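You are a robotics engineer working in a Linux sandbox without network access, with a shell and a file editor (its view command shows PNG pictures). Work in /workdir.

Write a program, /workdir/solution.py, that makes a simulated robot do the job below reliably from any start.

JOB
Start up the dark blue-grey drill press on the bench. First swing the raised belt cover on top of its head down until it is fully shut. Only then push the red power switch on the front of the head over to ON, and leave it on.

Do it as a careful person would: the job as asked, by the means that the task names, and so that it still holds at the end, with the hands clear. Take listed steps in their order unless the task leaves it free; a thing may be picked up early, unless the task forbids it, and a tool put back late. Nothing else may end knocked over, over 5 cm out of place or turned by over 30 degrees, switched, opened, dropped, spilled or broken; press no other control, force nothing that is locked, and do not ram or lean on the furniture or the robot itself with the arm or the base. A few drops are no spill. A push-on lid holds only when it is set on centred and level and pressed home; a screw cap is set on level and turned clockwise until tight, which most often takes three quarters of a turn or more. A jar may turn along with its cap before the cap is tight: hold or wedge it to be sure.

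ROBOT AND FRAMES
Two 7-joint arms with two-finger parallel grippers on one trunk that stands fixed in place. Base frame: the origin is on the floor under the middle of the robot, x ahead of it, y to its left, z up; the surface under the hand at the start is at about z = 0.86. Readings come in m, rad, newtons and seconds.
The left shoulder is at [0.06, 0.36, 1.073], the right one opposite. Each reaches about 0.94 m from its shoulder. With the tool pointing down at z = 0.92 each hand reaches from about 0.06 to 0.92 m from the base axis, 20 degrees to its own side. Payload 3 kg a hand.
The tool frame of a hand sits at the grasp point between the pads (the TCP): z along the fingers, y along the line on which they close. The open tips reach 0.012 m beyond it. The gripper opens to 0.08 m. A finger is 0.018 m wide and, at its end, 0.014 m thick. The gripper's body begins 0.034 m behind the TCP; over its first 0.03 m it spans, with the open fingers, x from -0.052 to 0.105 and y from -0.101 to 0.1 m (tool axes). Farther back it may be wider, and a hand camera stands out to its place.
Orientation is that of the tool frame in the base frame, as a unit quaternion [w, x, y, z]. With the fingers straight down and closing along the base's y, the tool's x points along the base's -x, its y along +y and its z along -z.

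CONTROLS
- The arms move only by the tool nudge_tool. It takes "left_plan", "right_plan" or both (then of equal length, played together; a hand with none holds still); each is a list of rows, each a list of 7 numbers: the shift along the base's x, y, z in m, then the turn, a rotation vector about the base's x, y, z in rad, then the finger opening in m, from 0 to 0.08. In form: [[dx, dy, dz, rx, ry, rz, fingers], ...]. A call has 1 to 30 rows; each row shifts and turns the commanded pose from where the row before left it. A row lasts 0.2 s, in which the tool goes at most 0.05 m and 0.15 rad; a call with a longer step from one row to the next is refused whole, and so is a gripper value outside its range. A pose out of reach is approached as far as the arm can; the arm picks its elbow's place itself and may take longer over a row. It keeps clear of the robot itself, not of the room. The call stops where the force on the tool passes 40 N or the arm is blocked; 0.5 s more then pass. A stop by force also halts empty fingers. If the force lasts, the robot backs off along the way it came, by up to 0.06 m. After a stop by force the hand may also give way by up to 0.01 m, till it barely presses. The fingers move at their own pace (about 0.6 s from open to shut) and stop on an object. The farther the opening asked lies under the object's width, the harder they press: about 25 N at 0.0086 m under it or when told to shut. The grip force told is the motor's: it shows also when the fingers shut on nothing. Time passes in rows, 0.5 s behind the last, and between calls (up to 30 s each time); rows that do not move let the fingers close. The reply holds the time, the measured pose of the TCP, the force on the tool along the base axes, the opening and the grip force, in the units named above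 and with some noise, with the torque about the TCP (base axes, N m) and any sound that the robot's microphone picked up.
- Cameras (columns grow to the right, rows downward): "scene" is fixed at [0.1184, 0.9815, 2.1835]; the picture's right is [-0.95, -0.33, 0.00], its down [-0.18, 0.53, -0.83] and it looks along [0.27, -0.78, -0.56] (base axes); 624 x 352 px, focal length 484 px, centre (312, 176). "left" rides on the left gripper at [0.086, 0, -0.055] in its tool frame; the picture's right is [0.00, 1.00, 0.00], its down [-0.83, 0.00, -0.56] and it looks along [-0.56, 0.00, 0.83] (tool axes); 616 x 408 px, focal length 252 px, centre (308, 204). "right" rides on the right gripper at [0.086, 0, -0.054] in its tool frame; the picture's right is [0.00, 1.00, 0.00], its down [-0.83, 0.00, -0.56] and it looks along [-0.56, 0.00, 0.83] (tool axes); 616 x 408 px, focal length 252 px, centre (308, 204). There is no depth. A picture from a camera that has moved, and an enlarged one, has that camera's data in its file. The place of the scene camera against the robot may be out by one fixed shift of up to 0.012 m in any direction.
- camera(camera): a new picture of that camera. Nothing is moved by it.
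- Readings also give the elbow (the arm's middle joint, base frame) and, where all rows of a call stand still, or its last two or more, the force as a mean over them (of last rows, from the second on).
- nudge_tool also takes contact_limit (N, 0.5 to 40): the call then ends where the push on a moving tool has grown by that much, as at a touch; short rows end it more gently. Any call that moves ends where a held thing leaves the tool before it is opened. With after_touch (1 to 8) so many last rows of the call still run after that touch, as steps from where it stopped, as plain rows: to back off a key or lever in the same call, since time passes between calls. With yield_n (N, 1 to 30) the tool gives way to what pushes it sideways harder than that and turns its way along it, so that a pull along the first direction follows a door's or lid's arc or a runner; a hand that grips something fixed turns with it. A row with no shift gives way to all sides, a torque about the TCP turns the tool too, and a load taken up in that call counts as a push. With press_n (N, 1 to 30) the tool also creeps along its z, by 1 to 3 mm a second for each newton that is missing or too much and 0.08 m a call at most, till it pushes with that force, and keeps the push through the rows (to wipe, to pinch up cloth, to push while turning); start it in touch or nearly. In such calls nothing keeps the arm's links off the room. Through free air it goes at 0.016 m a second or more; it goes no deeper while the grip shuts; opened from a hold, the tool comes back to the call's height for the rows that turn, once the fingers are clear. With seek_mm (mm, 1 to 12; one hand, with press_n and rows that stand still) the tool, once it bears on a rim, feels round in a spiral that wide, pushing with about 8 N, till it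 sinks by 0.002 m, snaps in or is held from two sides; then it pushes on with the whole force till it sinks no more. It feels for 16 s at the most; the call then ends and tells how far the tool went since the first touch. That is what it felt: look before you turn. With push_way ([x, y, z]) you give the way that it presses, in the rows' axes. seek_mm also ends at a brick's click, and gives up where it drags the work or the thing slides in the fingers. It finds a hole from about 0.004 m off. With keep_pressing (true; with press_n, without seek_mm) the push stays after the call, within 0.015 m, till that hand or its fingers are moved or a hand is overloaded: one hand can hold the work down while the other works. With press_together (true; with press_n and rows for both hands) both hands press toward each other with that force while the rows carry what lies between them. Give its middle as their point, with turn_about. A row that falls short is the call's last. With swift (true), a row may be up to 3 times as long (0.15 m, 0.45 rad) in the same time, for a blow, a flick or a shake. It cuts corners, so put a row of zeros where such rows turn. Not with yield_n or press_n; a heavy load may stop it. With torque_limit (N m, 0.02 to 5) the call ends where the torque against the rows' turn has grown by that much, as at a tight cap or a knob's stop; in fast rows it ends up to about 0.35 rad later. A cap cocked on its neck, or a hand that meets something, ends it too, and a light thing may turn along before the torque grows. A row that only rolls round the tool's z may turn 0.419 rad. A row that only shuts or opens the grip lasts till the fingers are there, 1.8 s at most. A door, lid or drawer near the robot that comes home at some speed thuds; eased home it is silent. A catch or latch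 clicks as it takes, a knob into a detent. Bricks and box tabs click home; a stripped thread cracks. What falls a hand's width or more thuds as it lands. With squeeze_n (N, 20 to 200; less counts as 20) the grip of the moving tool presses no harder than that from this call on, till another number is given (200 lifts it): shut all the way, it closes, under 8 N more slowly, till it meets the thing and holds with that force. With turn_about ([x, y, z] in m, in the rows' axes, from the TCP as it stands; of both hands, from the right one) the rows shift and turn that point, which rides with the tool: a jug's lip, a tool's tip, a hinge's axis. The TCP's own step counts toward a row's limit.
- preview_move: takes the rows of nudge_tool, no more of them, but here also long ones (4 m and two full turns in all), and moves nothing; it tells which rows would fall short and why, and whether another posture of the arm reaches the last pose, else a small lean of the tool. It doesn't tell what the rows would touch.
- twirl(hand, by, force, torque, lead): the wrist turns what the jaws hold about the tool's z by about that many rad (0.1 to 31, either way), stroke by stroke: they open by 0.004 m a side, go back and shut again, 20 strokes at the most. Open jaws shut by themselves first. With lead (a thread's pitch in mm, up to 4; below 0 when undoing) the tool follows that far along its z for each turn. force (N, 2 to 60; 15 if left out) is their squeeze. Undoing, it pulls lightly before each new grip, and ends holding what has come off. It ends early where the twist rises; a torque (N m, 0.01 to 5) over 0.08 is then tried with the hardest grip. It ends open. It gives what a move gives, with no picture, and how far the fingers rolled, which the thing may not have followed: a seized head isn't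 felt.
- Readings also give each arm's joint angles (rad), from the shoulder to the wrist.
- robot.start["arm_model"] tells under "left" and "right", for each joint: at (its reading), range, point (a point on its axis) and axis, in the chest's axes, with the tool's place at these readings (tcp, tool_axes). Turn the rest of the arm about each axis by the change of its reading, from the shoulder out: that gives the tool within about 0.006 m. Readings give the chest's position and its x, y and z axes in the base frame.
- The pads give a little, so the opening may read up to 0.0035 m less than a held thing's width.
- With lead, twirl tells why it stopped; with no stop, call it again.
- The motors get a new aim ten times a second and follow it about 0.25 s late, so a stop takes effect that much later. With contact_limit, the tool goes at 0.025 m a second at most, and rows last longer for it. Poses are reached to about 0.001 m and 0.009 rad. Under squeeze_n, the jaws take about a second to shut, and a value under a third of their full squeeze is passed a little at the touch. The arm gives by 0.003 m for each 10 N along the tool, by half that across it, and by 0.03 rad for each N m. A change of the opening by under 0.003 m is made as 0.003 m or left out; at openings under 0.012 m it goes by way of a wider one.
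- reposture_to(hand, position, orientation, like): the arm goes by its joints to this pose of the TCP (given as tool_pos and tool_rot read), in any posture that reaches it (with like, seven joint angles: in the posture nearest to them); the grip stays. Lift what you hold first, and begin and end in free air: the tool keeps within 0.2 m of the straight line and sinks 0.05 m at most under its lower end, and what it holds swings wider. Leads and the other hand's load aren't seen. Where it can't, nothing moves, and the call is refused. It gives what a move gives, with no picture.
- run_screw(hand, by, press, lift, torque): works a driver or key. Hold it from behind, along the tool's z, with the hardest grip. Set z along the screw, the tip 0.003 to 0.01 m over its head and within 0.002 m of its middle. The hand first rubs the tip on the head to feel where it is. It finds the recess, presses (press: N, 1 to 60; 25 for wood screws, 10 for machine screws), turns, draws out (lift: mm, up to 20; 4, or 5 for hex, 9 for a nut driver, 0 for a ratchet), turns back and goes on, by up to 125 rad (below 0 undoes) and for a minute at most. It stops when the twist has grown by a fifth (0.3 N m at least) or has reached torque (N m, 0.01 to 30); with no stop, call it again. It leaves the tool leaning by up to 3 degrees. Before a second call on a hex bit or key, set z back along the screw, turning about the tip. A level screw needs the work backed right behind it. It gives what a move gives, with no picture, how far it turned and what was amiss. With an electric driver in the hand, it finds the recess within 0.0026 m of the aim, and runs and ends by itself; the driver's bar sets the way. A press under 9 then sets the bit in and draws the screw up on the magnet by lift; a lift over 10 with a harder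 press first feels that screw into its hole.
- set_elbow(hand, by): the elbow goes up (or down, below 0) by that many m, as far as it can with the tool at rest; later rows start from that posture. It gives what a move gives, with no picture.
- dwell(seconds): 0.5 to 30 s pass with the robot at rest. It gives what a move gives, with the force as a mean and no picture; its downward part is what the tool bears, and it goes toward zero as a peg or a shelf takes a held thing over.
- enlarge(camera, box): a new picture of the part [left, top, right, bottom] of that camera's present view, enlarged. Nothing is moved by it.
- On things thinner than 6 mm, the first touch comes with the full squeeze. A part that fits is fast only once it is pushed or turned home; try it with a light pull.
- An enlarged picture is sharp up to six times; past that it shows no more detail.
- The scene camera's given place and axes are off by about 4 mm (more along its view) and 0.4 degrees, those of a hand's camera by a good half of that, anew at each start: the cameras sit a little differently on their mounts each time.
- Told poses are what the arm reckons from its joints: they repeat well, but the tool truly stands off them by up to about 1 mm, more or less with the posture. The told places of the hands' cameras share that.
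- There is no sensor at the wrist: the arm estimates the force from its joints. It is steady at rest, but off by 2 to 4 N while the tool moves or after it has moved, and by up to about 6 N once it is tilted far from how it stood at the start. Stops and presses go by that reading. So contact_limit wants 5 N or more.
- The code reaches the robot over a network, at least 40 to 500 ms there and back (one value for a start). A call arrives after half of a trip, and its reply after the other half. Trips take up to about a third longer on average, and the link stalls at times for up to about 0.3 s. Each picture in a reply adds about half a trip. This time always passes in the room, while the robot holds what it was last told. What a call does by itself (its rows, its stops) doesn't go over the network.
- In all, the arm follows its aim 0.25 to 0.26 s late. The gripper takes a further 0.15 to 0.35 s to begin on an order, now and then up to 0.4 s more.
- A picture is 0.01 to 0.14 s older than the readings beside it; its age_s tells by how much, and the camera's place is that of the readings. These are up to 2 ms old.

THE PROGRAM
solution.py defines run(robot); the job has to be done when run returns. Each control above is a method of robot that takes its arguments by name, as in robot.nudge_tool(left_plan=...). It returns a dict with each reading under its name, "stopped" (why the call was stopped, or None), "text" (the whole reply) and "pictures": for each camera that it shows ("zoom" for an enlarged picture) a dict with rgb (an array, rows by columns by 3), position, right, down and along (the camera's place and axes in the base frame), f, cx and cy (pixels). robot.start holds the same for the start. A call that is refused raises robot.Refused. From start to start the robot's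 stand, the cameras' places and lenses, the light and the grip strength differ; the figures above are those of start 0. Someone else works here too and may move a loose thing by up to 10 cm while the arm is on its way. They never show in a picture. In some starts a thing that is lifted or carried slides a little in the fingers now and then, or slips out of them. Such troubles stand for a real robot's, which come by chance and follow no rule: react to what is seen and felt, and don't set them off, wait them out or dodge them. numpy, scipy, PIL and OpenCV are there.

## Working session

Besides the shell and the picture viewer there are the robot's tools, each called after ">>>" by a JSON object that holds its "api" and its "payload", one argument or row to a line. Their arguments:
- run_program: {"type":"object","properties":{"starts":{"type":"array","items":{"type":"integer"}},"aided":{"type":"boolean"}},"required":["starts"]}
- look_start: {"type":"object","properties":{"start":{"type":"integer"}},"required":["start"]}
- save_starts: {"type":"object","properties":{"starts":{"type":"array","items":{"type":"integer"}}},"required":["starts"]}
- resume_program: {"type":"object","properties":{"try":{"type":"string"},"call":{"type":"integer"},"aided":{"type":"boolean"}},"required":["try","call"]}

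Start 0 reads:
time: 0.0
left_tool_pos: [0.5729, 0.3601, 1.3062]
left_tool_rot: [0.0, 0.0, 1.0, 0.0]
left_ft_force: [0.0, 0.0, 0.0]
left_torque: [0.0, 0.0, 0.0]
left_gripper_width: 0.08
left_gripper_force: 0.0
left_joint angles: [-0.01, -0.101, 0.01, 1.58, 0.002, 1.663, 0.0]
left_elbow: [0.1101, 0.36, 1.3959]
right_tool_pos: [0.4518, -0.36, 1.3064]
right_tool_rot: [0.0, 0.0, 1.0, 0.0]
right_ft_force: [0.0, 0.0, 0.0]
right_torque: [0.0, 0.0, 0.0]
right_gripper_width: 0.08
right_gripper_force: 0.0
right_joint angles: [0.077, -0.471, -0.054, 1.939, -0.024, 1.674, 0.026]
right_elbow: [-0.01, -0.3703, 1.3919]
chest position: [0.0001, 0.0002, 1.0731]
chest axes: [[1.0, 0.0, 0.0], [0.0, 1.0, 0.0], [0.0, 0.0, 1.0]]
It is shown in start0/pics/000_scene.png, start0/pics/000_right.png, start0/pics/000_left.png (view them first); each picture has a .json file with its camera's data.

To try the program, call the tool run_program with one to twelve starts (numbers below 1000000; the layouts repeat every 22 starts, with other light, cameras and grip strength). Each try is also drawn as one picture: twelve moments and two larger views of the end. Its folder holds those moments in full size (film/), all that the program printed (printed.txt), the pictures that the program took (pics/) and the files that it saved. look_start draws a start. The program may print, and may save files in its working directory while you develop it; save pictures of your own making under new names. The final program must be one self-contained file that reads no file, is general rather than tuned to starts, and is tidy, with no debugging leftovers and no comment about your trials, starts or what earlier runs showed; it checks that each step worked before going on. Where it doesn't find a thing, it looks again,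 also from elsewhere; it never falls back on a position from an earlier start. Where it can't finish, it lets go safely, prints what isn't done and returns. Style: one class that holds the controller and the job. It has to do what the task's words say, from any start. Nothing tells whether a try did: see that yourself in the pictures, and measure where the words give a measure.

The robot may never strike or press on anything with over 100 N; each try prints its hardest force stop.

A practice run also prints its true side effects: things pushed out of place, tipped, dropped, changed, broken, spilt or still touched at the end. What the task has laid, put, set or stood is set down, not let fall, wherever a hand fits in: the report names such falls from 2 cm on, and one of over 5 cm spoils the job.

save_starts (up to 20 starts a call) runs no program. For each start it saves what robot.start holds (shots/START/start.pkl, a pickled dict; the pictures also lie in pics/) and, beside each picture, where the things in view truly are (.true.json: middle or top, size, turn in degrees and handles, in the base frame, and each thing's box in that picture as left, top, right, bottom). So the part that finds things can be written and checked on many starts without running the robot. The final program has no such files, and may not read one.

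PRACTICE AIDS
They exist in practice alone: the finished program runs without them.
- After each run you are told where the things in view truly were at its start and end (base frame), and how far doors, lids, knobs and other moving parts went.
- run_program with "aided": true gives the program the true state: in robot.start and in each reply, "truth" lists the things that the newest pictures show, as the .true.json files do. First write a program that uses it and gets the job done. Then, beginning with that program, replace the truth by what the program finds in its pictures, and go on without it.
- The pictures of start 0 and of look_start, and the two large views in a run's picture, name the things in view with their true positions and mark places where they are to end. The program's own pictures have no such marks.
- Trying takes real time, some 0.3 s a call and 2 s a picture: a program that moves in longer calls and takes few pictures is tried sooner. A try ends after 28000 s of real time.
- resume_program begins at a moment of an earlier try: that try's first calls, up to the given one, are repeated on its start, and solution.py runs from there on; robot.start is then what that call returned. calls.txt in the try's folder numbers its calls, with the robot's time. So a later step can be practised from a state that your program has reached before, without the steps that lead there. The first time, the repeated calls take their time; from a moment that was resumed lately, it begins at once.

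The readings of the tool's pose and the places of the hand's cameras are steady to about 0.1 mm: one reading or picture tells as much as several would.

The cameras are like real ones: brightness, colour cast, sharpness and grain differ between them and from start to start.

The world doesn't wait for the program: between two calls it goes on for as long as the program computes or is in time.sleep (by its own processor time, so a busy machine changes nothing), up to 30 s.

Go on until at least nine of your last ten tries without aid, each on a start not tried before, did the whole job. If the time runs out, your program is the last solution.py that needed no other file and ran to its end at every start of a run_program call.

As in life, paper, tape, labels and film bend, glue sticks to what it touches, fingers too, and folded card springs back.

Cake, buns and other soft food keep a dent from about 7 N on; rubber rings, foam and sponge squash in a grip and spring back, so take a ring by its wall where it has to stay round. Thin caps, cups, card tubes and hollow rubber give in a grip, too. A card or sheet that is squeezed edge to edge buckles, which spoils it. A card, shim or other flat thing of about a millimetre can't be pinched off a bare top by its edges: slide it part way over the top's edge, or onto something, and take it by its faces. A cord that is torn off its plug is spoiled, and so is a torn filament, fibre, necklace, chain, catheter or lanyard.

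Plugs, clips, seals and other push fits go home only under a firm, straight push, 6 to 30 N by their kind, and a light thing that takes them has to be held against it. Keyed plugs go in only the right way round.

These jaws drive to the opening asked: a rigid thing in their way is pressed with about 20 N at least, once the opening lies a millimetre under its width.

```bash
cd /workdir; ls -laR . | head -50; cat start0/pics/*.json; nproc; python3 -c "import cv2, scipy, numpy; print(cv2.__version__, scipy.__version__, numpy.__version__)"; pip list 2>/dev/null
```

```text
.:
total 16
drwxr-xr-x  4 agent agent 4096 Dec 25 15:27 .
drwxr-xr-x 22 root  root  4096 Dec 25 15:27 ..
drwxr-xr-x  2 agent agent 4096 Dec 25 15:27 pics
drwxr-xr-x  3 agent agent 4096 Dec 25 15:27 start0

./pics:
total 8
drwxr-xr-x 2 agent agent 4096 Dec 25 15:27 .
drwxr-xr-x 4 agent agent 4096 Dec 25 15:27 ..

./start0:
total 12
drwxr-xr-x 3 agent agent 4096 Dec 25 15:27 .
drwxr-xr-x 4 agent agent 4096 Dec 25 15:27 ..
drwxr-xr-x 2 agent agent 4096 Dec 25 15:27 pics

./start0/pics:
total 980
drwxr-xr-x 2 agent agent   4096 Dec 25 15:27 .
drwxr-xr-x 3 agent agent   4096 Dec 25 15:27 ..
-rw-r--r-- 1 agent agent    196 Jan  1  1970 000_left.json
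-rw-r--r-- 1 agent agent 273659 Jan  1  1970 000_left.png
-rw-r--r-- 1 agent agent    194 Jan  1  1970 000_right.json
-rw-r--r-- 1 agent agent 313849 Jan  1  1970 000_right.png
-rw-r--r-- 1 agent agent    196 Jan  1  1970 000_scene.json
-rw-r--r-- 1 agent agent 392563 Jan  1  1970 000_scene.png
{"position": [0.4883, 0.3609, 1.3619], "right": [0.0003, 1.0, -0.0016], "down": [0.8262, 0.0007, 0.5633], "along": [0.5633, -0.0015, -0.8263], "f": 252.0, "cx": 308.0, "cy": 204.0, "age_s": 0.038}{"position": [0.3652, -0.3594, 1.3609], "right": [0.0, 1.0, -0.0016], "down": [0.8261, 0.0008, 0.5637], "along": [0.5637, -0.0013, -0.8261], "f": 252.0, "cx": 308.0, "cy": 204.0, "age_s": 0.033}{"position": [0.1184, 0.9815, 2.1835], "right": [-0.9454, -0.326, 0.0], "down": [-0.1827, 0.5299, -0.8281], "along": [0.27, -0.7829, -0.5605], "f": 483.6, "cx": 312.0, "cy": 176.0, "age_s": 0.089}2
4.12.0 1.16.1 2.3.5
```

View /workdir/start0/pics/000_scene.png

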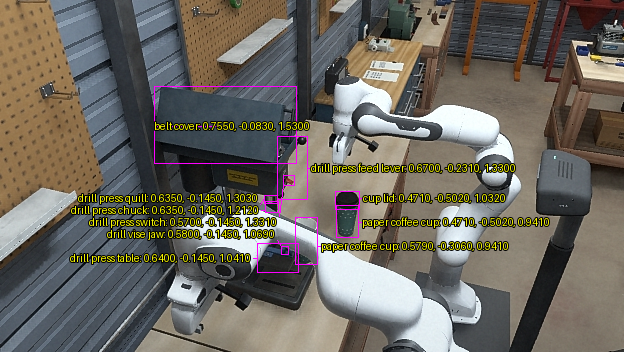

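View /workdir/start0/pics/000_left.png

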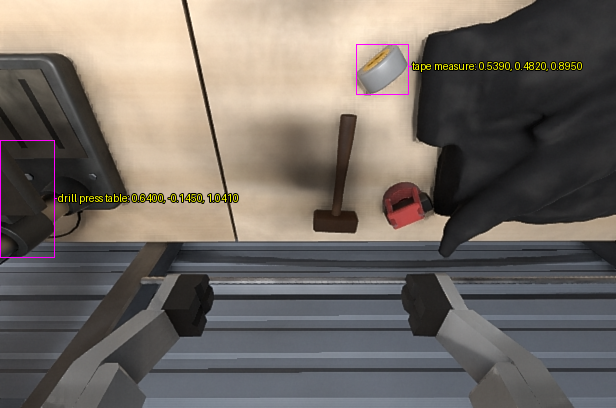

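View /workdir/start0/pics/000_right.png

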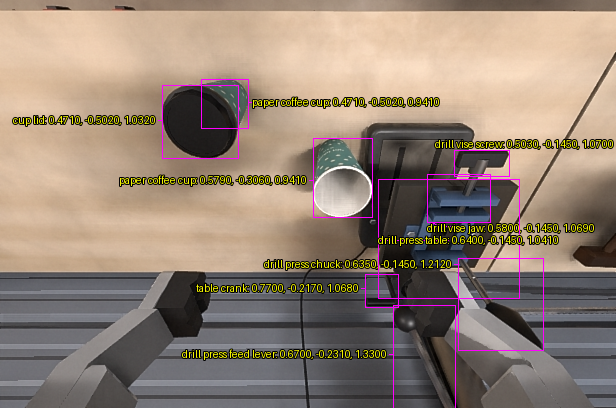

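>>> {"api": "save_starts", "payload": {
  "starts": [0,1,2,3,4,5,6,7,8,9,10,11,12,13,14,15,16,17,18,19]
}}

```text
shots/0: start.pkl, pics/000_scene.true.json, pics/000_right.true.json, pics/000_left.true.json
shots/1: start.pkl, pics/000_scene.true.json, pics/000_right.true.json, pics/000_left.true.json
shots/2: start.pkl, pics/000_scene.true.json, pics/000_right.true.json, pics/000_left.true.json
shots/3: start.pkl, pics/000_scene.true.json, pics/000_right.true.json, pics/000_left.true.json
shots/4: start.pkl, pics/000_scene.true.json, pics/000_right.true.json, pics/000_left.true.json
shots/5: start.pkl, pics/000_scene.true.json, pics/000_right.true.json, pics/000_left.true.json
shots/6: start.pkl, pics/000_scene.true.json, pics/000_right.true.json, pics/000_left.true.json
shots/7: start.pkl, pics/000_scene.true.json, pics/000_right.true.json, pics/000_left.true.json
shots/8: start.pkl, pics/000_scene.true.json, pics/000_right.true.json, pics/000_left.true.json
shots/9: start.pkl, pics/000_scene.true.json, pics/000_right.true.json, pics/000_left.true.json
shots/10: start.pkl, pics/000_scene.true.json, pics/000_right.true.json, pics/000_left.true.json
shots/11: start.pkl, pics/000_scene.true.json, pics/000_right.true.json, pics/000_left.true.json
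shots/12: start.pkl, pics/000_scene.true.json, pics/000_right.true.json, pics/000_left.true.json
shots/13: start.pkl, pics/000_scene.true.json, pics/000_right.true.json, pics/000_left.true.json
shots/14: start.pkl, pics/000_scene.true.json, pics/000_right.true.json, pics/000_left.true.json
shots/15: start.pkl, pics/000_scene.true.json, pics/000_right.true.json, pics/000_left.true.json
shots/16: start.pkl, pics/000_scene.true.json, pics/000_right.true.json, pics/000_left.true.json
shots/17: start.pkl, pics/000_scene.true.json, pics/000_right.true.json, pics/000_left.true.json
shots/18: start.pkl, pics/000_scene.true.json, pics/000_right.true.json, pics/000_left.true.json
shots/19: start.pkl, pics/000_scene.true.json, pics/000_right.true.json, pics/000_left.true.json
```

>>> {"api": "save_starts", "payload": {
  "starts": [20,21,22,23,24,25,26,27,28,29,30,31,32,33,34,35,36,37,38,39]
}}

```text
shots/20: start.pkl, pics/000_scene.true.json, pics/000_right.true.json, pics/000_left.true.json
shots/21: start.pkl, pics/000_scene.true.json, pics/000_right.true.json, pics/000_left.true.json
shots/22: start.pkl, pics/000_scene.true.json, pics/000_right.true.json, pics/000_left.true.json
shots/23: start.pkl, pics/000_scene.true.json, pics/000_right.true.json, pics/000_left.true.json
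shots/24: start.pkl, pics/000_scene.true.json, pics/000_right.true.json, pics/000_left.true.json
shots/25: start.pkl, pics/000_scene.true.json, pics/000_right.true.json, pics/000_left.true.json
shots/26: start.pkl, pics/000_scene.true.json, pics/000_right.true.json, pics/000_left.true.json
shots/27: start.pkl, pics/000_scene.true.json, pics/000_right.true.json, pics/000_left.true.json
shots/28: start.pkl, pics/000_scene.true.json, pics/000_right.true.json, pics/000_left.true.json
shots/29: start.pkl, pics/000_scene.true.json, pics/000_right.true.json, pics/000_left.true.json
shots/30: start.pkl, pics/000_scene.true.json, pics/000_right.true.json, pics/000_left.true.json
shots/31: start.pkl, pics/000_scene.true.json, pics/000_right.true.json, pics/000_left.true.json
shots/32: start.pkl, pics/000_scene.true.json, pics/000_right.true.json, pics/000_left.true.json
shots/33: start.pkl, pics/000_scene.true.json, pics/000_right.true.json, pics/000_left.true.json
shots/34: start.pkl, pics/000_scene.true.json, pics/000_right.true.json, pics/000_left.true.json
shots/35: start.pkl, pics/000_scene.true.json, pics/000_right.true.json, pics/000_left.true.json
shots/36: start.pkl, pics/000_scene.true.json, pics/000_right.true.json, pics/000_left.true.json
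shots/37: start.pkl, pics/000_scene.true.json, pics/000_right.true.json, pics/000_left.true.json
shots/38: start.pkl, pics/000_scene.true.json, pics/000_right.true.json, pics/000_left.true.json
shots/39: start.pkl, pics/000_scene.true.json, pics/000_right.true.json, pics/000_left.true.json
```

```bash
cd /workdir; ls shots/0/pics; cat shots/0/pics/000_scene.true.json; echo; python3 -c "
import pickle
d=pickle.load(open('shots/0/start.pkl','rb'))
for k,v in d.items():
    if k=='pictures':
        for c,p in v.items(): print(c,{a:(b if a!='rgb' else b.shape) for a,b in p.items()})
    else: print(k,v)
"
python3 -c "
import pickle,numpy as np
from PIL import Image
for g in range(3):
    W=Image.new('RGB',(624*3,352*3))
    for i in range(9):
        s=g*9+i
        d=pickle.load(open(f'shots/{s}/start.pkl','rb'))
        W.paste(Image.fromarray(d['pictures']['scene']['rgb']),((i%3)*624,(i//3)*352))
    W.save(f'pics/sheet{g}.png')
"
```

```text
000_left.json
000_left.png
000_left.true.json
000_right.json
000_right.png
000_right.true.json
000_scene.json
000_scene.png
000_scene.true.json
{"time_s": 0.0, "things": [{"name": "belt cover", "centre": [0.755, -0.083, 1.53], "handles": [[0.542, -0.107, 1.55]], "moves": "turns", "axis": [-1.0, 0.0, 0.0], "pivot": [0.67, -0.063, 1.446], "now": 60.0, "shut_open": [0.0, 100.0], "box": [154, 86, 296, 163]}, {"name": "drill press switch", "centre": [0.57, -0.145, 1.331], "handles": [[0.564, -0.145, 1.328]], "moves": "turns", "axis": [0.0, 1.0, 0.0], "pivot": [0.585, -0.145, 1.338], "now": -0.0, "shut_open": [0.0, 50.0], "box": [283, 175, 294, 185]}, {"name": "drill press feed lever", "centre": [0.67, -0.231, 1.33], "handles": [[0.567, -0.245, 1.417]], "moves": "turns", "axis": [0.0, -1.0, 0.0], "pivot": [0.67, -0.215, 1.33], "now": -0.0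, "shut_open": [0.0, 160.0], "box": [277, 136, 307, 199]}, {"name": "drill press quill", "centre": [0.635, -0.145, 1.303], "moves": "slides", "axis": [0.0, 0.0, -1.0], "now": -0.0, "shut_open": [0.0, 0.07], "box": [264, 195, 277, 203]}, {"name": "drill press chuck", "centre": [0.635, -0.145, 1.212], "moves": "turns", "axis": [0.0, 0.0, -1.0], "pivot": [0.635, -0.145, 1.16], "now": 0.0, "shut_open": [0.0, 360.0], "box": [265, 201, 278, 212]}, {"name": "cup lid", "centre": [0.471, -0.502, 1.032], "size": [0.092, 0.092, 0.016], "yaw": -62.0, "tilt": 0, "foot_top_z": [1.024, 1.04], "box": [335, 191, 359, 209]}, {"name": "drill vise screw", "centre": [0.503, -0.145, 1.07], "handles": [[0.5, -0.145, 1.07]], "moves": "turns", "axis": [1.0, 0.0, 0.0], "pivot": [0.52, -0.145, 1.07], "now": -0.0, "shut_open": [0.0, 2520.0]}, {"name": "drill vise jaw", "centre": [0.58, -0.145, 1.069], "moves": "slides", "axis": [1.0, 0.0, 0.0], "now": -0.0, "shut_open": [0.0, 0.028], "box": [281, 246, 288, 254]}, {"name": "drill press table", "centre": [0.64, -0.145, 1.041], "moves": "slides", "axis": [0.0, 0.0, 1.0], "now": 0.06, "shut_open": [0.0, 0.08], "box": [257, 243, 298, 272]}, {"name": "paper coffee cup", "centre": [0.579, -0.306, 0.941], "size": [0.09, 0.088, 0.162], "yaw": -62.0, "tilt": 0, "foot_top_z": [0.86, 1.022], "box": [295, 217, 317, 264]}, {"name": "paper coffee cup", "centre": [0.471, -0.502, 0.941], "size": [0.09, 0.088, 0.162], "yaw": -62.0, "tilt": 0, "foot_top_z": [0.86, 1.022], "box": [336, 205, 358, 237]}, {"name": "table crank", "centre": [0.77, -0.217, 1.068], "handles": [[0.77, -0.233, 1.085]], "moves": "turns", "axis": [0.0, -1.0, 0.0], "pivot": [0.77, -0.195, 1.03], "now": -0.0, "shut_open": [-2160.0, 720.0]}, {"name": "tape measure", "centre": [0.539, 0.482, 0.895],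 "size": [0.072, 0.036, 0.07], "yaw": -50.0, "tilt": 0, "foot_top_z": [0.86, 0.93]}]}
stopped None
text time: 0.0
left_tool_pos: [0.5729, 0.3601, 1.3062]
left_tool_rot: [0.0, 0.0, 1.0, 0.0]
left_ft_force: [0.0, 0.0, 0.0]
left_torque: [0.0, 0.0, 0.0]
left_gripper_width: 0.08
left_gripper_force: 0.0
left_joint angles: [-0.01, -0.101, 0.01, 1.58, 0.002, 1.663, 0.0]
left_elbow: [0.1101, 0.36, 1.3959]
right_tool_pos: [0.4518, -0.36, 1.3064]
right_tool_rot: [0.0, 0.0, 1.0, 0.0]
right_ft_force: [0.0, 0.0, 0.0]
right_torque: [0.0, 0.0, 0.0]
right_gripper_width: 0.08
right_gripper_force: 0.0
right_joint angles: [0.077, -0.471, -0.054, 1.939, -0.024, 1.674, 0.026]
right_elbow: [-0.01, -0.3703, 1.3919]
chest position: [0.0001, 0.0002, 1.0731]
chest axes: [[1.0, 0.0, 0.0], [0.0, 1.0, 0.0], [0.0, 0.0, 1.0]]
time 0.0
left_tool_pos [0.5729, 0.3601, 1.3062]
left_tool_rot [0.0, 0.0, 1.0, 0.0]
left_ft_force [0.0, 0.0, 0.0]
left_torque [0.0, 0.0, 0.0]
left_gripper_width 0.08
left_gripper_force 0.0
left_joint angles [-0.01, -0.101, 0.01, 1.58, 0.002, 1.663, 0.0]
left_elbow [0.1101, 0.36, 1.3959]
right_tool_pos [0.4518, -0.36, 1.3064]
right_tool_rot [0.0, 0.0, 1.0, 0.0]
right_ft_force [0.0, 0.0, 0.0]
right_torque [0.0, 0.0, 0.0]
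right_gripper_width 0.08
right_gripper_force 0.0
right_joint angles [0.077, -0.471, -0.054, 1.939, -0.024, 1.674, 0.026]
right_elbow [-0.01, -0.3703, 1.3919]
chest position [0.0001, 0.0002, 1.0731]
chest axes [[1.0, 0.0, 0.0], [0.0, 1.0, 0.0], [0.0, 0.0, 1.0]]
scene {'position': array([0.1184, 0.9815, 2.1835]), 'right': array([-0.9454, -0.326 ,  0.    ]), 'down': array([-0.1827,  0.5299, -0.8281]), 'along': array([ 0.27  , -0.7829, -0.5605]), 'f': 483.6, 'cx': 312.0, 'cy': 176.0, 'age_s': 0.089, 'rgb': (352, 624, 3)}
right {'position': array([ 0.3652, -0.3594,  1.3609]), 'right': array([ 0.    ,  1.    , -0.0016]), 'down': array([8.261e-01, 8.000e-04, 5.637e-01]), 'along': array([ 0.5637, -0.0013, -0.8261]), 'f': 252.0, 'cx': 308.0, 'cy': 204.0, 'age_s': 0.033, 'rgb': (408, 616, 3)}
left {'position': array([0.4883, 0.3609, 1.3619]), 'right': array([ 3.0e-04,  1.0e+00, -1.6e-03]), 'down': array([8.262e-01, 7.000e-04, 5.633e-01]), 'along': array([ 0.5633, -0.0015, -0.8263]), 'f': 252.0, 'cx': 308.0, 'cy': 204.0, 'age_s': 0.038, 'rgb': (408, 616, 3)}
arm_model {'left': {'at': [-0.011, -0.10053, 0.00995, 1.57882, 0.00087, 1.66295, -0.00087], 'range': [[-2.86234, 2.86234], [-1.72788, 1.72788], [-2.86234, 2.86234], [0.10472, 3.03687], [-2.86234, 2.86234], [-0.57596, 3.12414], [-3.64774, 2.07694]], 'point': [[0.06, 0.36, 0.0], [0.06, 0.36, 0.0], [0.0283, 0.3596, 0.3144], [0.1104, 0.3597, 0.3227], [0.4851, 0.36, 0.4403], [0.4851, 0.36, 0.4403], [0.5731, 0.3602, 0.3333]], 'axis': [[0.0, 0.0, -1.0], [-0.011, 0.9999, 0.0], [0.1004, 0.0011, -0.9949], [-0.0011, 1.0, 0.001], [-0.9957, -0.0011, -0.0923], [-0.0011, 1.0, 0.0001], [-0.0003, -0.0001, 1.0]], 'slides': [False, False, False, False, False, False, False], 'tcp': [0.5732, 0.3602, 0.2333], 'tool_axes': [[-1.0, -0.0002, -0.0003],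 [-0.0002, 1.0, 0.0001], [0.0003, 0.0001, -1.0]]}, 'right': {'at': [0.07645, -0.47159, -0.05393, 1.93906, -0.02478, 1.6729, 0.02548], 'range': [[-2.86234, 2.86234], [-1.72788, 1.72788], [-2.86234, 2.86234], [0.10472, 3.03687], [-2.86234, 2.86234], [-0.57596, 3.12414], [-3.64774, 2.07694]], 'point': [[0.06, -0.36, 0.0], [0.06, -0.36, 0.0], [-0.0832, -0.371, 0.2815], [-0.0097, -0.3698, 0.3189], [0.3638, -0.3622, 0.4404], [0.3638, -0.3622, 0.4404], [0.4518, -0.3599, 0.3334]], 'axis': [[0.0, 0.0, 1.0], [-0.0764, 0.9971, 0.0], [-0.453, -0.0347, 0.8908], [-0.0284, 0.9993, 0.0245], [0.9944, 0.0258, 0.1026], [-0.0259, 0.9997, -0.0001], [0.0006, -0.0001, -1.0]], 'slides': [False, False, False, False, False, False, False], 'tcp': [0.4519, -0.3599, 0.2334], 'tool_axes': [[-1.0, -0.0005, -0.0006], [-0.0005, 1.0, -0.0001], [0.0006, -0.0001, -1.0]]}}
```

View /workdir/pics/sheet0.png

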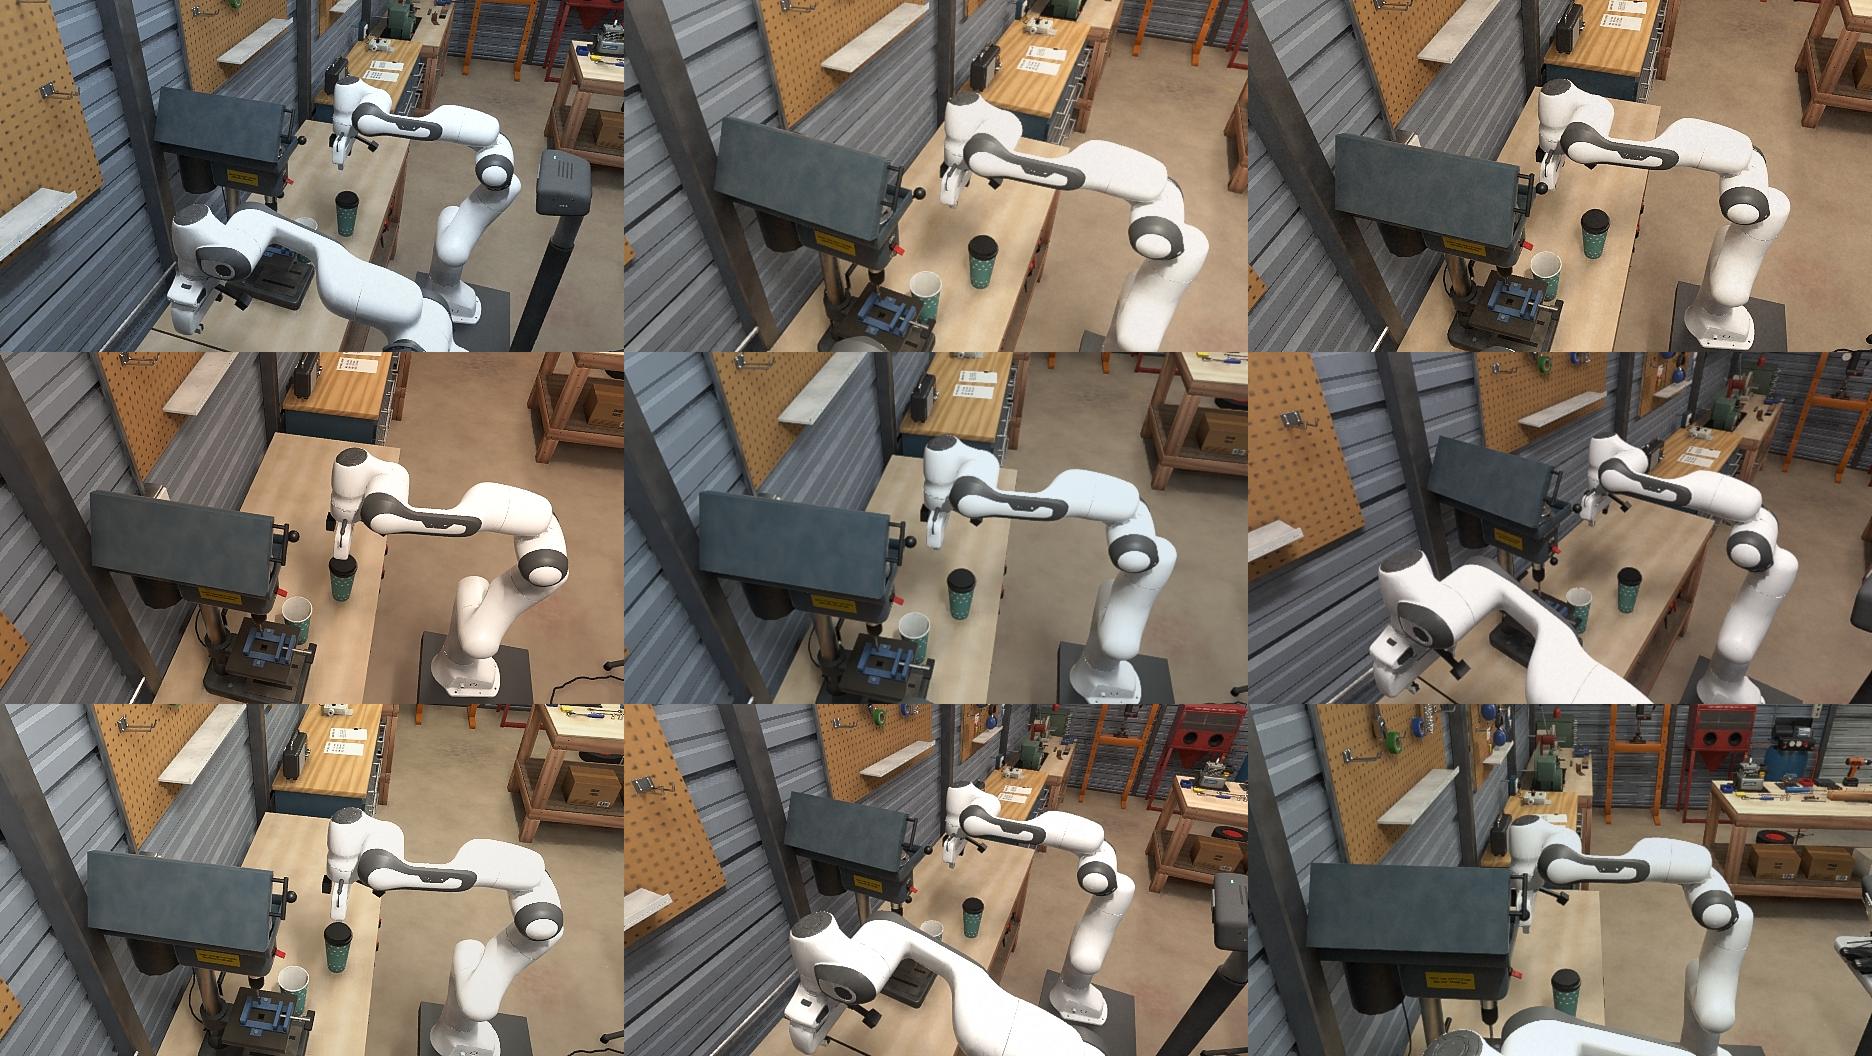

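```bash
cd /workdir; python3 -c "
import pickle,json,numpy as np
for s in range(40):
    d=pickle.load(open(f'shots/{s}/start.pkl','rb'))
    t=json.load(open(f'shots/{s}/pics/000_scene.true.json'))['things']
    T={x['name']:x for x in t}
    c=T['belt cover']; w=T.get('drill press switch')
    print(s,'piv',c['pivot'],'ax',c['axis'],'h',c['handles'],c['now'],'sw',w and (w['pivot'],w['now'],'box' in w),'L',d['left_tool_pos'],'R',d['right_tool_pos'], np.round(d['pictures']['scene']['position'],2), d['pictures']['scene']['f'])
"
cat shots/1/pics/000_scene.true.json
```

```text
0 piv [0.67, -0.063, 1.446] ax [-1.0, 0.0, 0.0] h [[0.542, -0.107, 1.55]] 60.0 sw ([0.585, -0.145, 1.338], -0.0, True) L [0.5729, 0.3601, 1.3062] R [0.4518, -0.36, 1.3064] [0.12 0.98 2.18] 483.6
1 piv [0.72, -0.013, 1.446] ax [-1.0, 0.0, 0.0] h [[0.592, -0.057, 1.55]] 60.0 sw ([0.635, -0.095, 1.338], -0.0, True) L [0.5734, 0.3599, 1.306] R [0.5733, -0.3606, 1.3062] [0.26 0.56 2.15] 483.6
2 piv [0.67, -0.013, 1.446] ax [-1.0, 0.0, 0.0] h [[0.542, -0.057, 1.55]] 60.0 sw ([0.585, -0.095, 1.338], -0.0, True) L [0.573, 0.36, 1.3063] R [0.573, -0.3594, 1.3064] [0.32 0.52 2.23] 483.6
3 piv [0.67, -0.063, 1.446] ax [-1.0, 0.0, 0.0] h [[0.542, -0.107, 1.55]] 60.0 sw ([0.585, -0.145, 1.338], -0.0, True) L [0.5731, 0.3606, 1.3064] R [0.4521, -0.3598, 1.3061] [0.35 0.49 2.26] 483.6
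4 piv [0.72, -0.013, 1.446] ax [-1.0, 0.0, 0.0] h [[0.592, -0.057, 1.55]] 60.0 sw ([0.635, -0.095, 1.338], -0.0, True) L [0.5732, 0.3595, 1.3061] R [0.5731, -0.3602, 1.3066] [0.4  0.57 2.19] 483.6
5 piv [0.67, -0.013, 1.446] ax [-1.0, 0.0, 0.0] h [[0.542, -0.057, 1.55]] 60.0 sw ([0.585, -0.095, 1.338], -0.0, True) L [0.5732, 0.3598, 1.3063] R [0.5733, -0.3601, 1.3069] [0.08 0.64 1.98] 384.4
6 piv [0.67, -0.063, 1.446] ax [-1.0, 0.0, 0.0] h [[0.542, -0.107, 1.55]] 60.0 sw ([0.585, -0.145, 1.338], -0.0, True) L [0.5733, 0.3602, 1.3062] R [0.4521, -0.3601, 1.3059] [0.37 0.55 2.22] 483.6
7 piv [0.72, -0.013, 1.446] ax [-1.0, 0.0, 0.0] h [[0.592, -0.057, 1.55]] 60.0 sw ([0.635, -0.095, 1.338], -0.0, True) L [0.5729, 0.3608, 1.306] R [0.5733, -0.3603, 1.3062] [0.21 0.67 1.99] 347.9
8 piv [0.67, -0.013, 1.446] ax [-1.0, 0.0, 0.0] h [[0.542, -0.057, 1.55]] 60.0 sw ([0.585, -0.095, 1.338], -0.0, True) L [0.5735, 0.3608, 1.3059] R [0.5735, -0.3601, 1.3061] [0.44 0.74 2.01] 483.6
9 piv [0.67, -0.063, 1.446] ax [-1.0, 0.0, 0.0] h [[0.542, -0.107, 1.55]] 60.0 sw ([0.585, -0.145, 1.338], -0.0, True) L [0.5731, 0.3603, 1.3063] R [0.4518, -0.3598, 1.306] [0.32 0.65 2.11] 483.6
10 piv [0.72, -0.013, 1.446] ax [-1.0, 0.0, 0.0] h [[0.592, -0.057, 1.55]] 60.0 sw ([0.635, -0.095, 1.338], -0.0, True) L [0.573, 0.3604, 1.3067] R [0.5731, -0.3599, 1.3061] [0.8  0.65 2.06] 483.6
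11 piv [0.67, -0.013, 1.446] ax [-1.0, 0.0, 0.0] h [[0.542, -0.057, 1.55]] 60.0 sw ([0.585, -0.095, 1.338], -0.0, True) L [0.5731, 0.3603, 1.3066] R [0.5731, -0.3597, 1.3067] [0.29 0.47 2.26] 483.6
12 piv [0.72, -0.013, 1.446] ax [-1.0, 0.0, 0.0] h [[0.592, -0.057, 1.55]] 60.0 sw ([0.635, -0.095, 1.338], -0.0, True) L [0.5732, 0.3599, 1.3062] R [0.5732, -0.3595, 1.3063] [0.32 0.68 2.05] 483.6
13 piv [0.67, -0.013, 1.446] ax [-1.0, 0.0, 0.0] h [[0.542, -0.057, 1.55]] 60.0 sw ([0.585, -0.095, 1.338], -0.0, True) L [0.573, 0.3601, 1.3064] R [0.5732, -0.3597, 1.3061] [0.45 0.57 2.21] 483.6
14 piv [0.67, -0.013, 1.446] ax [-1.0, 0.0, 0.0] h [[0.542, -0.057, 1.55]] 60.0 sw ([0.585, -0.095, 1.338], -0.0, True) L [0.5731, 0.3602, 1.3062] R [0.5735, -0.3602, 1.307] [0.05 0.59 2.03] 397.9
15 piv [0.67, -0.013, 1.446] ax [-1.0, 0.0, 0.0] h [[0.542, -0.057, 1.55]] 60.0 sw ([0.585, -0.095, 1.338], -0.0, True) L [0.5733, 0.3604, 1.3062] R [0.5736, -0.3598, 1.3067] [0.25 0.48 2.24] 483.6
16 piv [0.67, -0.013, 1.446] ax [-1.0, 0.0, 0.0] h [[0.542, -0.057, 1.55]] 60.0 sw ([0.585, -0.095, 1.338], -0.0, True) L [0.5735, 0.3602, 1.3063] R [0.573, -0.3599, 1.3067] [0.07 0.6  2.03] 391.1
17 piv [0.67, -0.013, 1.446] ax [-1.0, 0.0, 0.0] h [[0.542, -0.057, 1.55]] 60.0 sw ([0.585, -0.095, 1.338], -0.0, True) L [0.5733, 0.3595, 1.3066] R [0.5732, -0.3601, 1.3062] [0.15 0.69 1.97] 366.9
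18 piv [0.67, -0.013, 1.446] ax [-1.0, 0.0, 0.0] h [[0.542, -0.057, 1.55]] 60.0 sw ([0.585, -0.095, 1.338], -0.0, True) L [0.5731, 0.3604, 1.306] R [0.5732, -0.3601, 1.3057] [0.35 0.54 2.22] 483.6
19 piv [0.67, -0.013, 1.446] ax [-1.0, 0.0, 0.0] h [[0.542, -0.057, 1.55]] 60.0 sw ([0.585, -0.095, 1.338], -0.0, True) L [0.573, 0.3598, 1.3061] R [0.5735, -0.3597, 1.3063] [0.14 0.49 2.19] 483.6
20 piv [0.67, -0.013, 1.446] ax [-1.0, 0.0, 0.0] h [[0.542, -0.057, 1.55]] 60.0 sw ([0.585, -0.095, 1.338], -0.0, True) L [0.5731, 0.3601, 1.3063] R [0.5732, -0.3602, 1.3063] [0.23 0.7  2.01] 352.6
21 piv [0.67, -0.013, 1.446] ax [-1.0, 0.0, 0.0] h [[0.542, -0.057, 1.55]] 60.0 sw ([0.585, -0.095, 1.338], -0.0, True) L [0.5729, 0.3597, 1.3066] R [0.5734, -0.3602, 1.3061] [0.36 0.51 2.25] 483.6
22 piv [0.67, -0.063, 1.446] ax [-1.0, 0.0, 0.0] h [[0.542, -0.107, 1.55]] 60.0 sw ([0.585, -0.145, 1.338], -0.0, True) L [0.5734, 0.3599, 1.3059] R [0.4523, -0.3607, 1.306] [0.32 0.57 2.19] 483.6
23 piv [0.72, -0.013, 1.446] ax [-1.0, 0.0, 0.0] h [[0.592, -0.057, 1.55]] 60.0 sw ([0.635, -0.095, 1.338], -0.0, True) L [0.573, 0.3601, 1.3065] R [0.5732, -0.3606, 1.306] [0.48 0.53 2.23] 483.6
24 piv [0.67, -0.013, 1.446] ax [-1.0, 0.0, 0.0] h [[0.542, -0.057, 1.55]] 60.0 sw ([0.585, -0.095, 1.338], -0.0, True) L [0.573, 0.3601, 1.3065] R [0.5729, -0.3601, 1.3061] [0.14 0.53 2.15] 483.6
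25 piv [0.67, -0.063, 1.446] ax [-1.0, 0.0, 0.0] h [[0.542, -0.107, 1.55]] 60.0 sw ([0.585, -0.145, 1.338], -0.0, True) L [0.5736, 0.3599, 1.3055] R [0.4519, -0.3595, 1.307] [0.26 0.71 2.01] 483.6
26 piv [0.72, -0.013, 1.446] ax [-1.0, 0.0, 0.0] h [[0.592, -0.057, 1.55]] 60.0 sw ([0.635, -0.095, 1.338], -0.0, True) L [0.5733, 0.3599, 1.3067] R [0.5732, -0.36, 1.3062] [0.35 0.49 2.24] 483.6
27 piv [0.67, -0.013, 1.446] ax [-1.0, 0.0, 0.0] h [[0.542, -0.057, 1.55]] 60.0 sw ([0.585, -0.095, 1.338], -0.0, True) L [0.5732, 0.3597, 1.3062] R [0.5726, -0.3602, 1.307] [0.15 0.46 2.22] 483.6
28 piv [0.67, -0.063, 1.446] ax [-1.0, 0.0, 0.0] h [[0.542, -0.107, 1.55]] 60.0 sw ([0.585, -0.145, 1.338], -0.0, True) L [0.573, 0.3599, 1.3062] R [0.4515, -0.3603, 1.3071] [0.32 0.73 2.01] 483.6
29 piv [0.72, -0.013, 1.446] ax [-1.0, 0.0, 0.0] h [[0.592, -0.057, 1.55]] 60.0 sw ([0.635, -0.095, 1.338], -0.0, True) L [0.5733, 0.3596, 1.3068] R [0.5734, -0.3594, 1.3059] [0.38 0.59 2.17] 483.6
30 piv [0.67, -0.013, 1.446] ax [-1.0, 0.0, 0.0] h [[0.542, -0.057, 1.55]] 60.0 sw ([0.585, -0.095, 1.338], -0.0, True) L [0.573, 0.3602, 1.3062] R [0.5733, -0.3599, 1.3062] [0.26 0.65 2.09] 483.6
31 piv [0.67, -0.063, 1.446] ax [-1.0, 0.0, 0.0] h [[0.542, -0.107, 1.55]] 60.0 sw ([0.585, -0.145, 1.338], -0.0, True) L [0.5739, 0.36, 1.3064] R [0.4519, -0.3601, 1.3061] [0.25 0.57 2.17] 483.6
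32 piv [0.72, -0.013, 1.446] ax [-1.0, 0.0, 0.0] h [[0.592, -0.057, 1.55]] 60.0 sw ([0.635, -0.095, 1.338], -0.0, True) L [0.573, 0.3598, 1.3062] R [0.5733, -0.3601, 1.3061] [0.1  0.93 2.21] 483.6
33 piv [0.67, -0.013, 1.446] ax [-1.0, 0.0, 0.0] h [[0.542, -0.057, 1.55]] 60.0 sw ([0.585, -0.095, 1.338], -0.0, True) L [0.5733, 0.3601, 1.3063] R [0.5731, -0.3599, 1.3066] [-0.3   1.19  2.33] 483.6
34 piv [0.72, -0.013, 1.446] ax [-1.0, 0.0, 0.0] h [[0.592, -0.057, 1.55]] 60.0 sw ([0.635, -0.095, 1.338], -0.0, True) L [0.573, 0.3606, 1.306] R [0.573, -0.3601, 1.3058] [0.14 0.64 1.99] 361.0
35 piv [0.67, -0.013, 1.446] ax [-1.0, 0.0, 0.0] h [[0.542, -0.057, 1.55]] 60.0 sw ([0.585, -0.095, 1.338], -0.0, True) L [0.5733, 0.3599, 1.3061] R [0.5733, -0.3597, 1.3055] [0.26 0.62 2.12] 483.6
36 piv [0.67, -0.013, 1.446] ax [-1.0, 0.0, 0.0] h [[0.542, -0.057, 1.55]] 60.0 sw ([0.585, -0.095, 1.338], -0.0, True) L [0.5732, 0.3594, 1.3064] R [0.5732, -0.3599, 1.306] [0.2  0.64 2.07] 364.8
37 piv [0.67, -0.013, 1.446] ax [-1.0, 0.0, 0.0] h [[0.542, -0.057, 1.55]] 60.0 sw ([0.585, -0.095, 1.338], -0.0, True) L [0.5733, 0.3601, 1.3069] R [0.5733, -0.3598, 1.3061] [0.1  0.51 2.14] 483.6
38 piv [0.67, -0.013, 1.446] ax [-1.0, 0.0, 0.0] h [[0.542, -0.057, 1.55]] 60.0 sw ([0.585, -0.095, 1.338], -0.0, True) L [0.5731, 0.3601, 1.3062] R [0.5731, -0.3599, 1.3062] [0.11 0.56 2.1 ] 395.2
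39 piv [0.67, -0.013, 1.446] ax [-1.0, 0.0, 0.0] h [[0.542, -0.057, 1.55]] 60.0 sw ([0.585, -0.095, 1.338], -0.0, True) L [0.5732, 0.3605, 1.3059] R [0.5731, -0.3607, 1.3064] [0.28 0.52 2.22] 483.6
{"time_s": 0.0, "things": [{"name": "belt cover", "centre": [0.805, -0.033, 1.53], "handles": [[0.592, -0.057, 1.55]], "moves": "turns", "axis": [-1.0, 0.0, 0.0], "pivot": [0.72, -0.013, 1.446], "now": 60.0, "shut_open": [0.0, 100.0], "box": [90, 117, 280, 241]}, {"name": "drill press switch", "centre": [0.62, -0.095, 1.331], "handles": [[0.614, -0.095, 1.328]], "moves": "turns", "axis": [0.0, 1.0, 0.0], "pivot": [0.635, -0.095, 1.338], "now": -0.0, "shut_open": [0.0, 50.0], "box": [267, 241, 281, 256]}, {"name": "drill press feed lever", "centre": [0.72, -0.181, 1.33], "handles": [[0.617, -0.195, 1.417]], "moves": "turns", "axis": [0.0, -1.0, 0.0], "pivot": [0.72, -0.165, 1.33], "now": -0.0, "shut_open": [0.0, 160.0], "box": [269, 187, 302, 257]}, {"name": "drill press quill", "centre": [0.685, -0.095, 1.303], "moves": "slides", "axis": [0.0, 0.0, -1.0], "now": -0.0, "shut_open": [0.0, 0.07]}, {"name": "cup lid", "centre": [0.521, -0.452, 1.032], "size": [0.092, 0.092, 0.016], "yaw": -62.0, "tilt": 0, "foot_top_z": [1.024, 1.04], "box": [344, 235, 375, 261]}, {"name": "drill press chuck", "centre": [0.685, -0.095, 1.212], "moves": "turns", "axis": [0.0, 0.0, -1.0], "pivot": [0.685, -0.095, 1.16], "now": 0.0, "shut_open": [0.0, 360.0], "box": [244, 269, 261, 303]}, {"name": "drill vise screw", "centre": [0.553, -0.095, 1.07], "handles": [[0.55, -0.095, 1.07]], "moves": "turns", "axis": [1.0, 0.0, 0.0], "pivot": [0.57, -0.095, 1.07], "now": -0.0, "shut_open": [0.0, 2520.0], "box": [296, 318, 312, 340]}, {"name": "drill vise jaw", "centre": [0.63, -0.095, 1.069], "moves": "slides",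 "axis": [1.0, 0.0, 0.0], "now": -0.0, "shut_open": [0.0, 0.028], "box": [265, 303, 297, 333]}, {"name": "paper coffee cup", "centre": [0.521, -0.452, 0.941], "size": [0.09, 0.088, 0.162], "yaw": -62.0, "tilt": 0, "foot_top_z": [0.86, 1.022], "box": [345, 254, 372, 289]}, {"name": "paper coffee cup", "centre": [0.629, -0.256, 0.941], "size": [0.09, 0.088, 0.162], "yaw": -62.0, "tilt": 0, "foot_top_z": [0.86, 1.022], "box": [285, 271, 318, 324]}, {"name": "drill press table", "centre": [0.69, -0.095, 1.041], "moves": "slides", "axis": [0.0, 0.0, 1.0], "now": 0.06, "shut_open": [0.0, 0.08], "box": [199, 282, 300, 352]}, {"name": "table crank", "centre": [0.82, -0.167, 1.068], "handles": [[0.82, -0.183, 1.085]], "moves": "turns", "axis": [0.0, -1.0, 0.0], "pivot": [0.82, -0.145, 1.03], "now": -0.0, "shut_open": [-2160.0, 720.0], "box": [221, 263, 234, 292]}, {"name": "tape measure", "centre": [0.589, 0.532, 0.895], "size": [0.072, 0.036, 0.07], "yaw": -50.0, "tilt": 0, "foot_top_z": [0.86, 0.93]}]}
```

View /workdir/pics/sheet1.png

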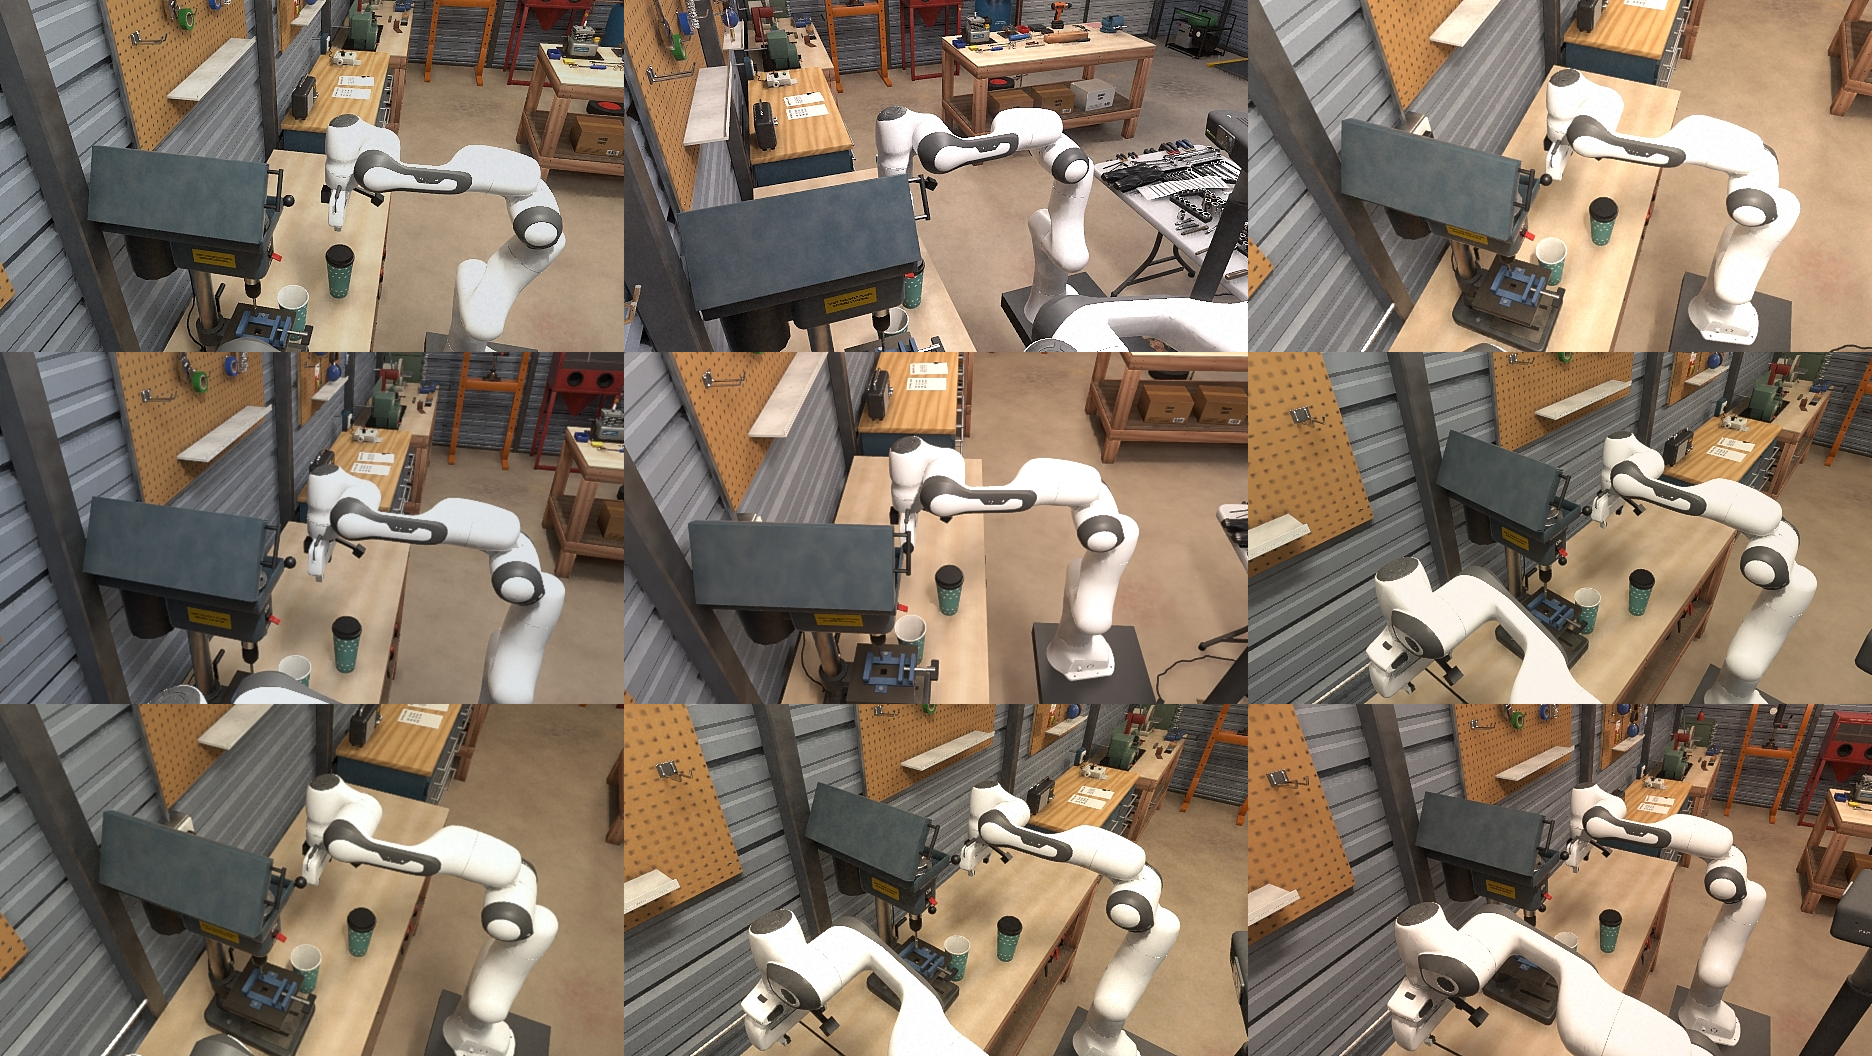

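```bash
cd /workdir; mkdir -p dev; cat > solution.py <<'EOF'
import numpy as np
from scipy.spatial.transform import Rotation as Rot

def quat2R(q): return Rot.from_quat([q[1],q[2],q[3],q[0]]).as_matrix()

def run(robot):
    st = dict(robot.start)
    def go(side, p, R, w=0.08):
        nonlocal st
        p0=np.array(st[side+'_tool_pos']); R0=quat2R(st[side+'_tool_rot'])
        d=np.array(p)-p0; rv=Rot.from_matrix(R@R0.T).as_rotvec()
        n=int(max(np.linalg.norm(d)/0.035,np.linalg.norm(rv)/0.12))+1
        rows=[list(d/n)+list(rv/n)+[w]]*n
        print(robot.preview_move(**{side+'_plan':rows})['text'])
        r=robot.nudge_tool(**{side+'_plan':rows})
        print(r['text'], list(r['pictures']))
        st.update(r)
    T={t['name']:t for t in robot.start['truth']}
    sw=np.array(T['drill press switch']['pivot'])
    r=robot.enlarge(camera='scene',box=T['belt cover']['box'][:2]+[T['belt cover']['box'][2]+40,T['belt cover']['box'][3]+40])
    print(r['text'], {k:v for k,v in r['pictures']['zoom'].items() if k!='rgb'})
    R0=quat2R(st['right_tool_rot'])
    go('right',[0.36,-0.36,1.33],R0)
    R=Rot.from_rotvec([0,-np.radians(56),0]).as_matrix()@R0
    go('right',[0.38,-0.30,1.42],R)
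    robot.camera(camera='right')
    go('right',[0.38,sw[1],1.42],R)
    robot.camera(camera='right')
    robot.enlarge(camera='right',box=[208,120,408,320])
    R=Rot.from_rotvec([0,-np.radians(75),0]).as_matrix()@R0
    go('right',[0.42,sw[1],1.42],R)
    robot.camera(camera='right')
    robot.camera(camera='scene')
EOF
```

```text
(no output)
```

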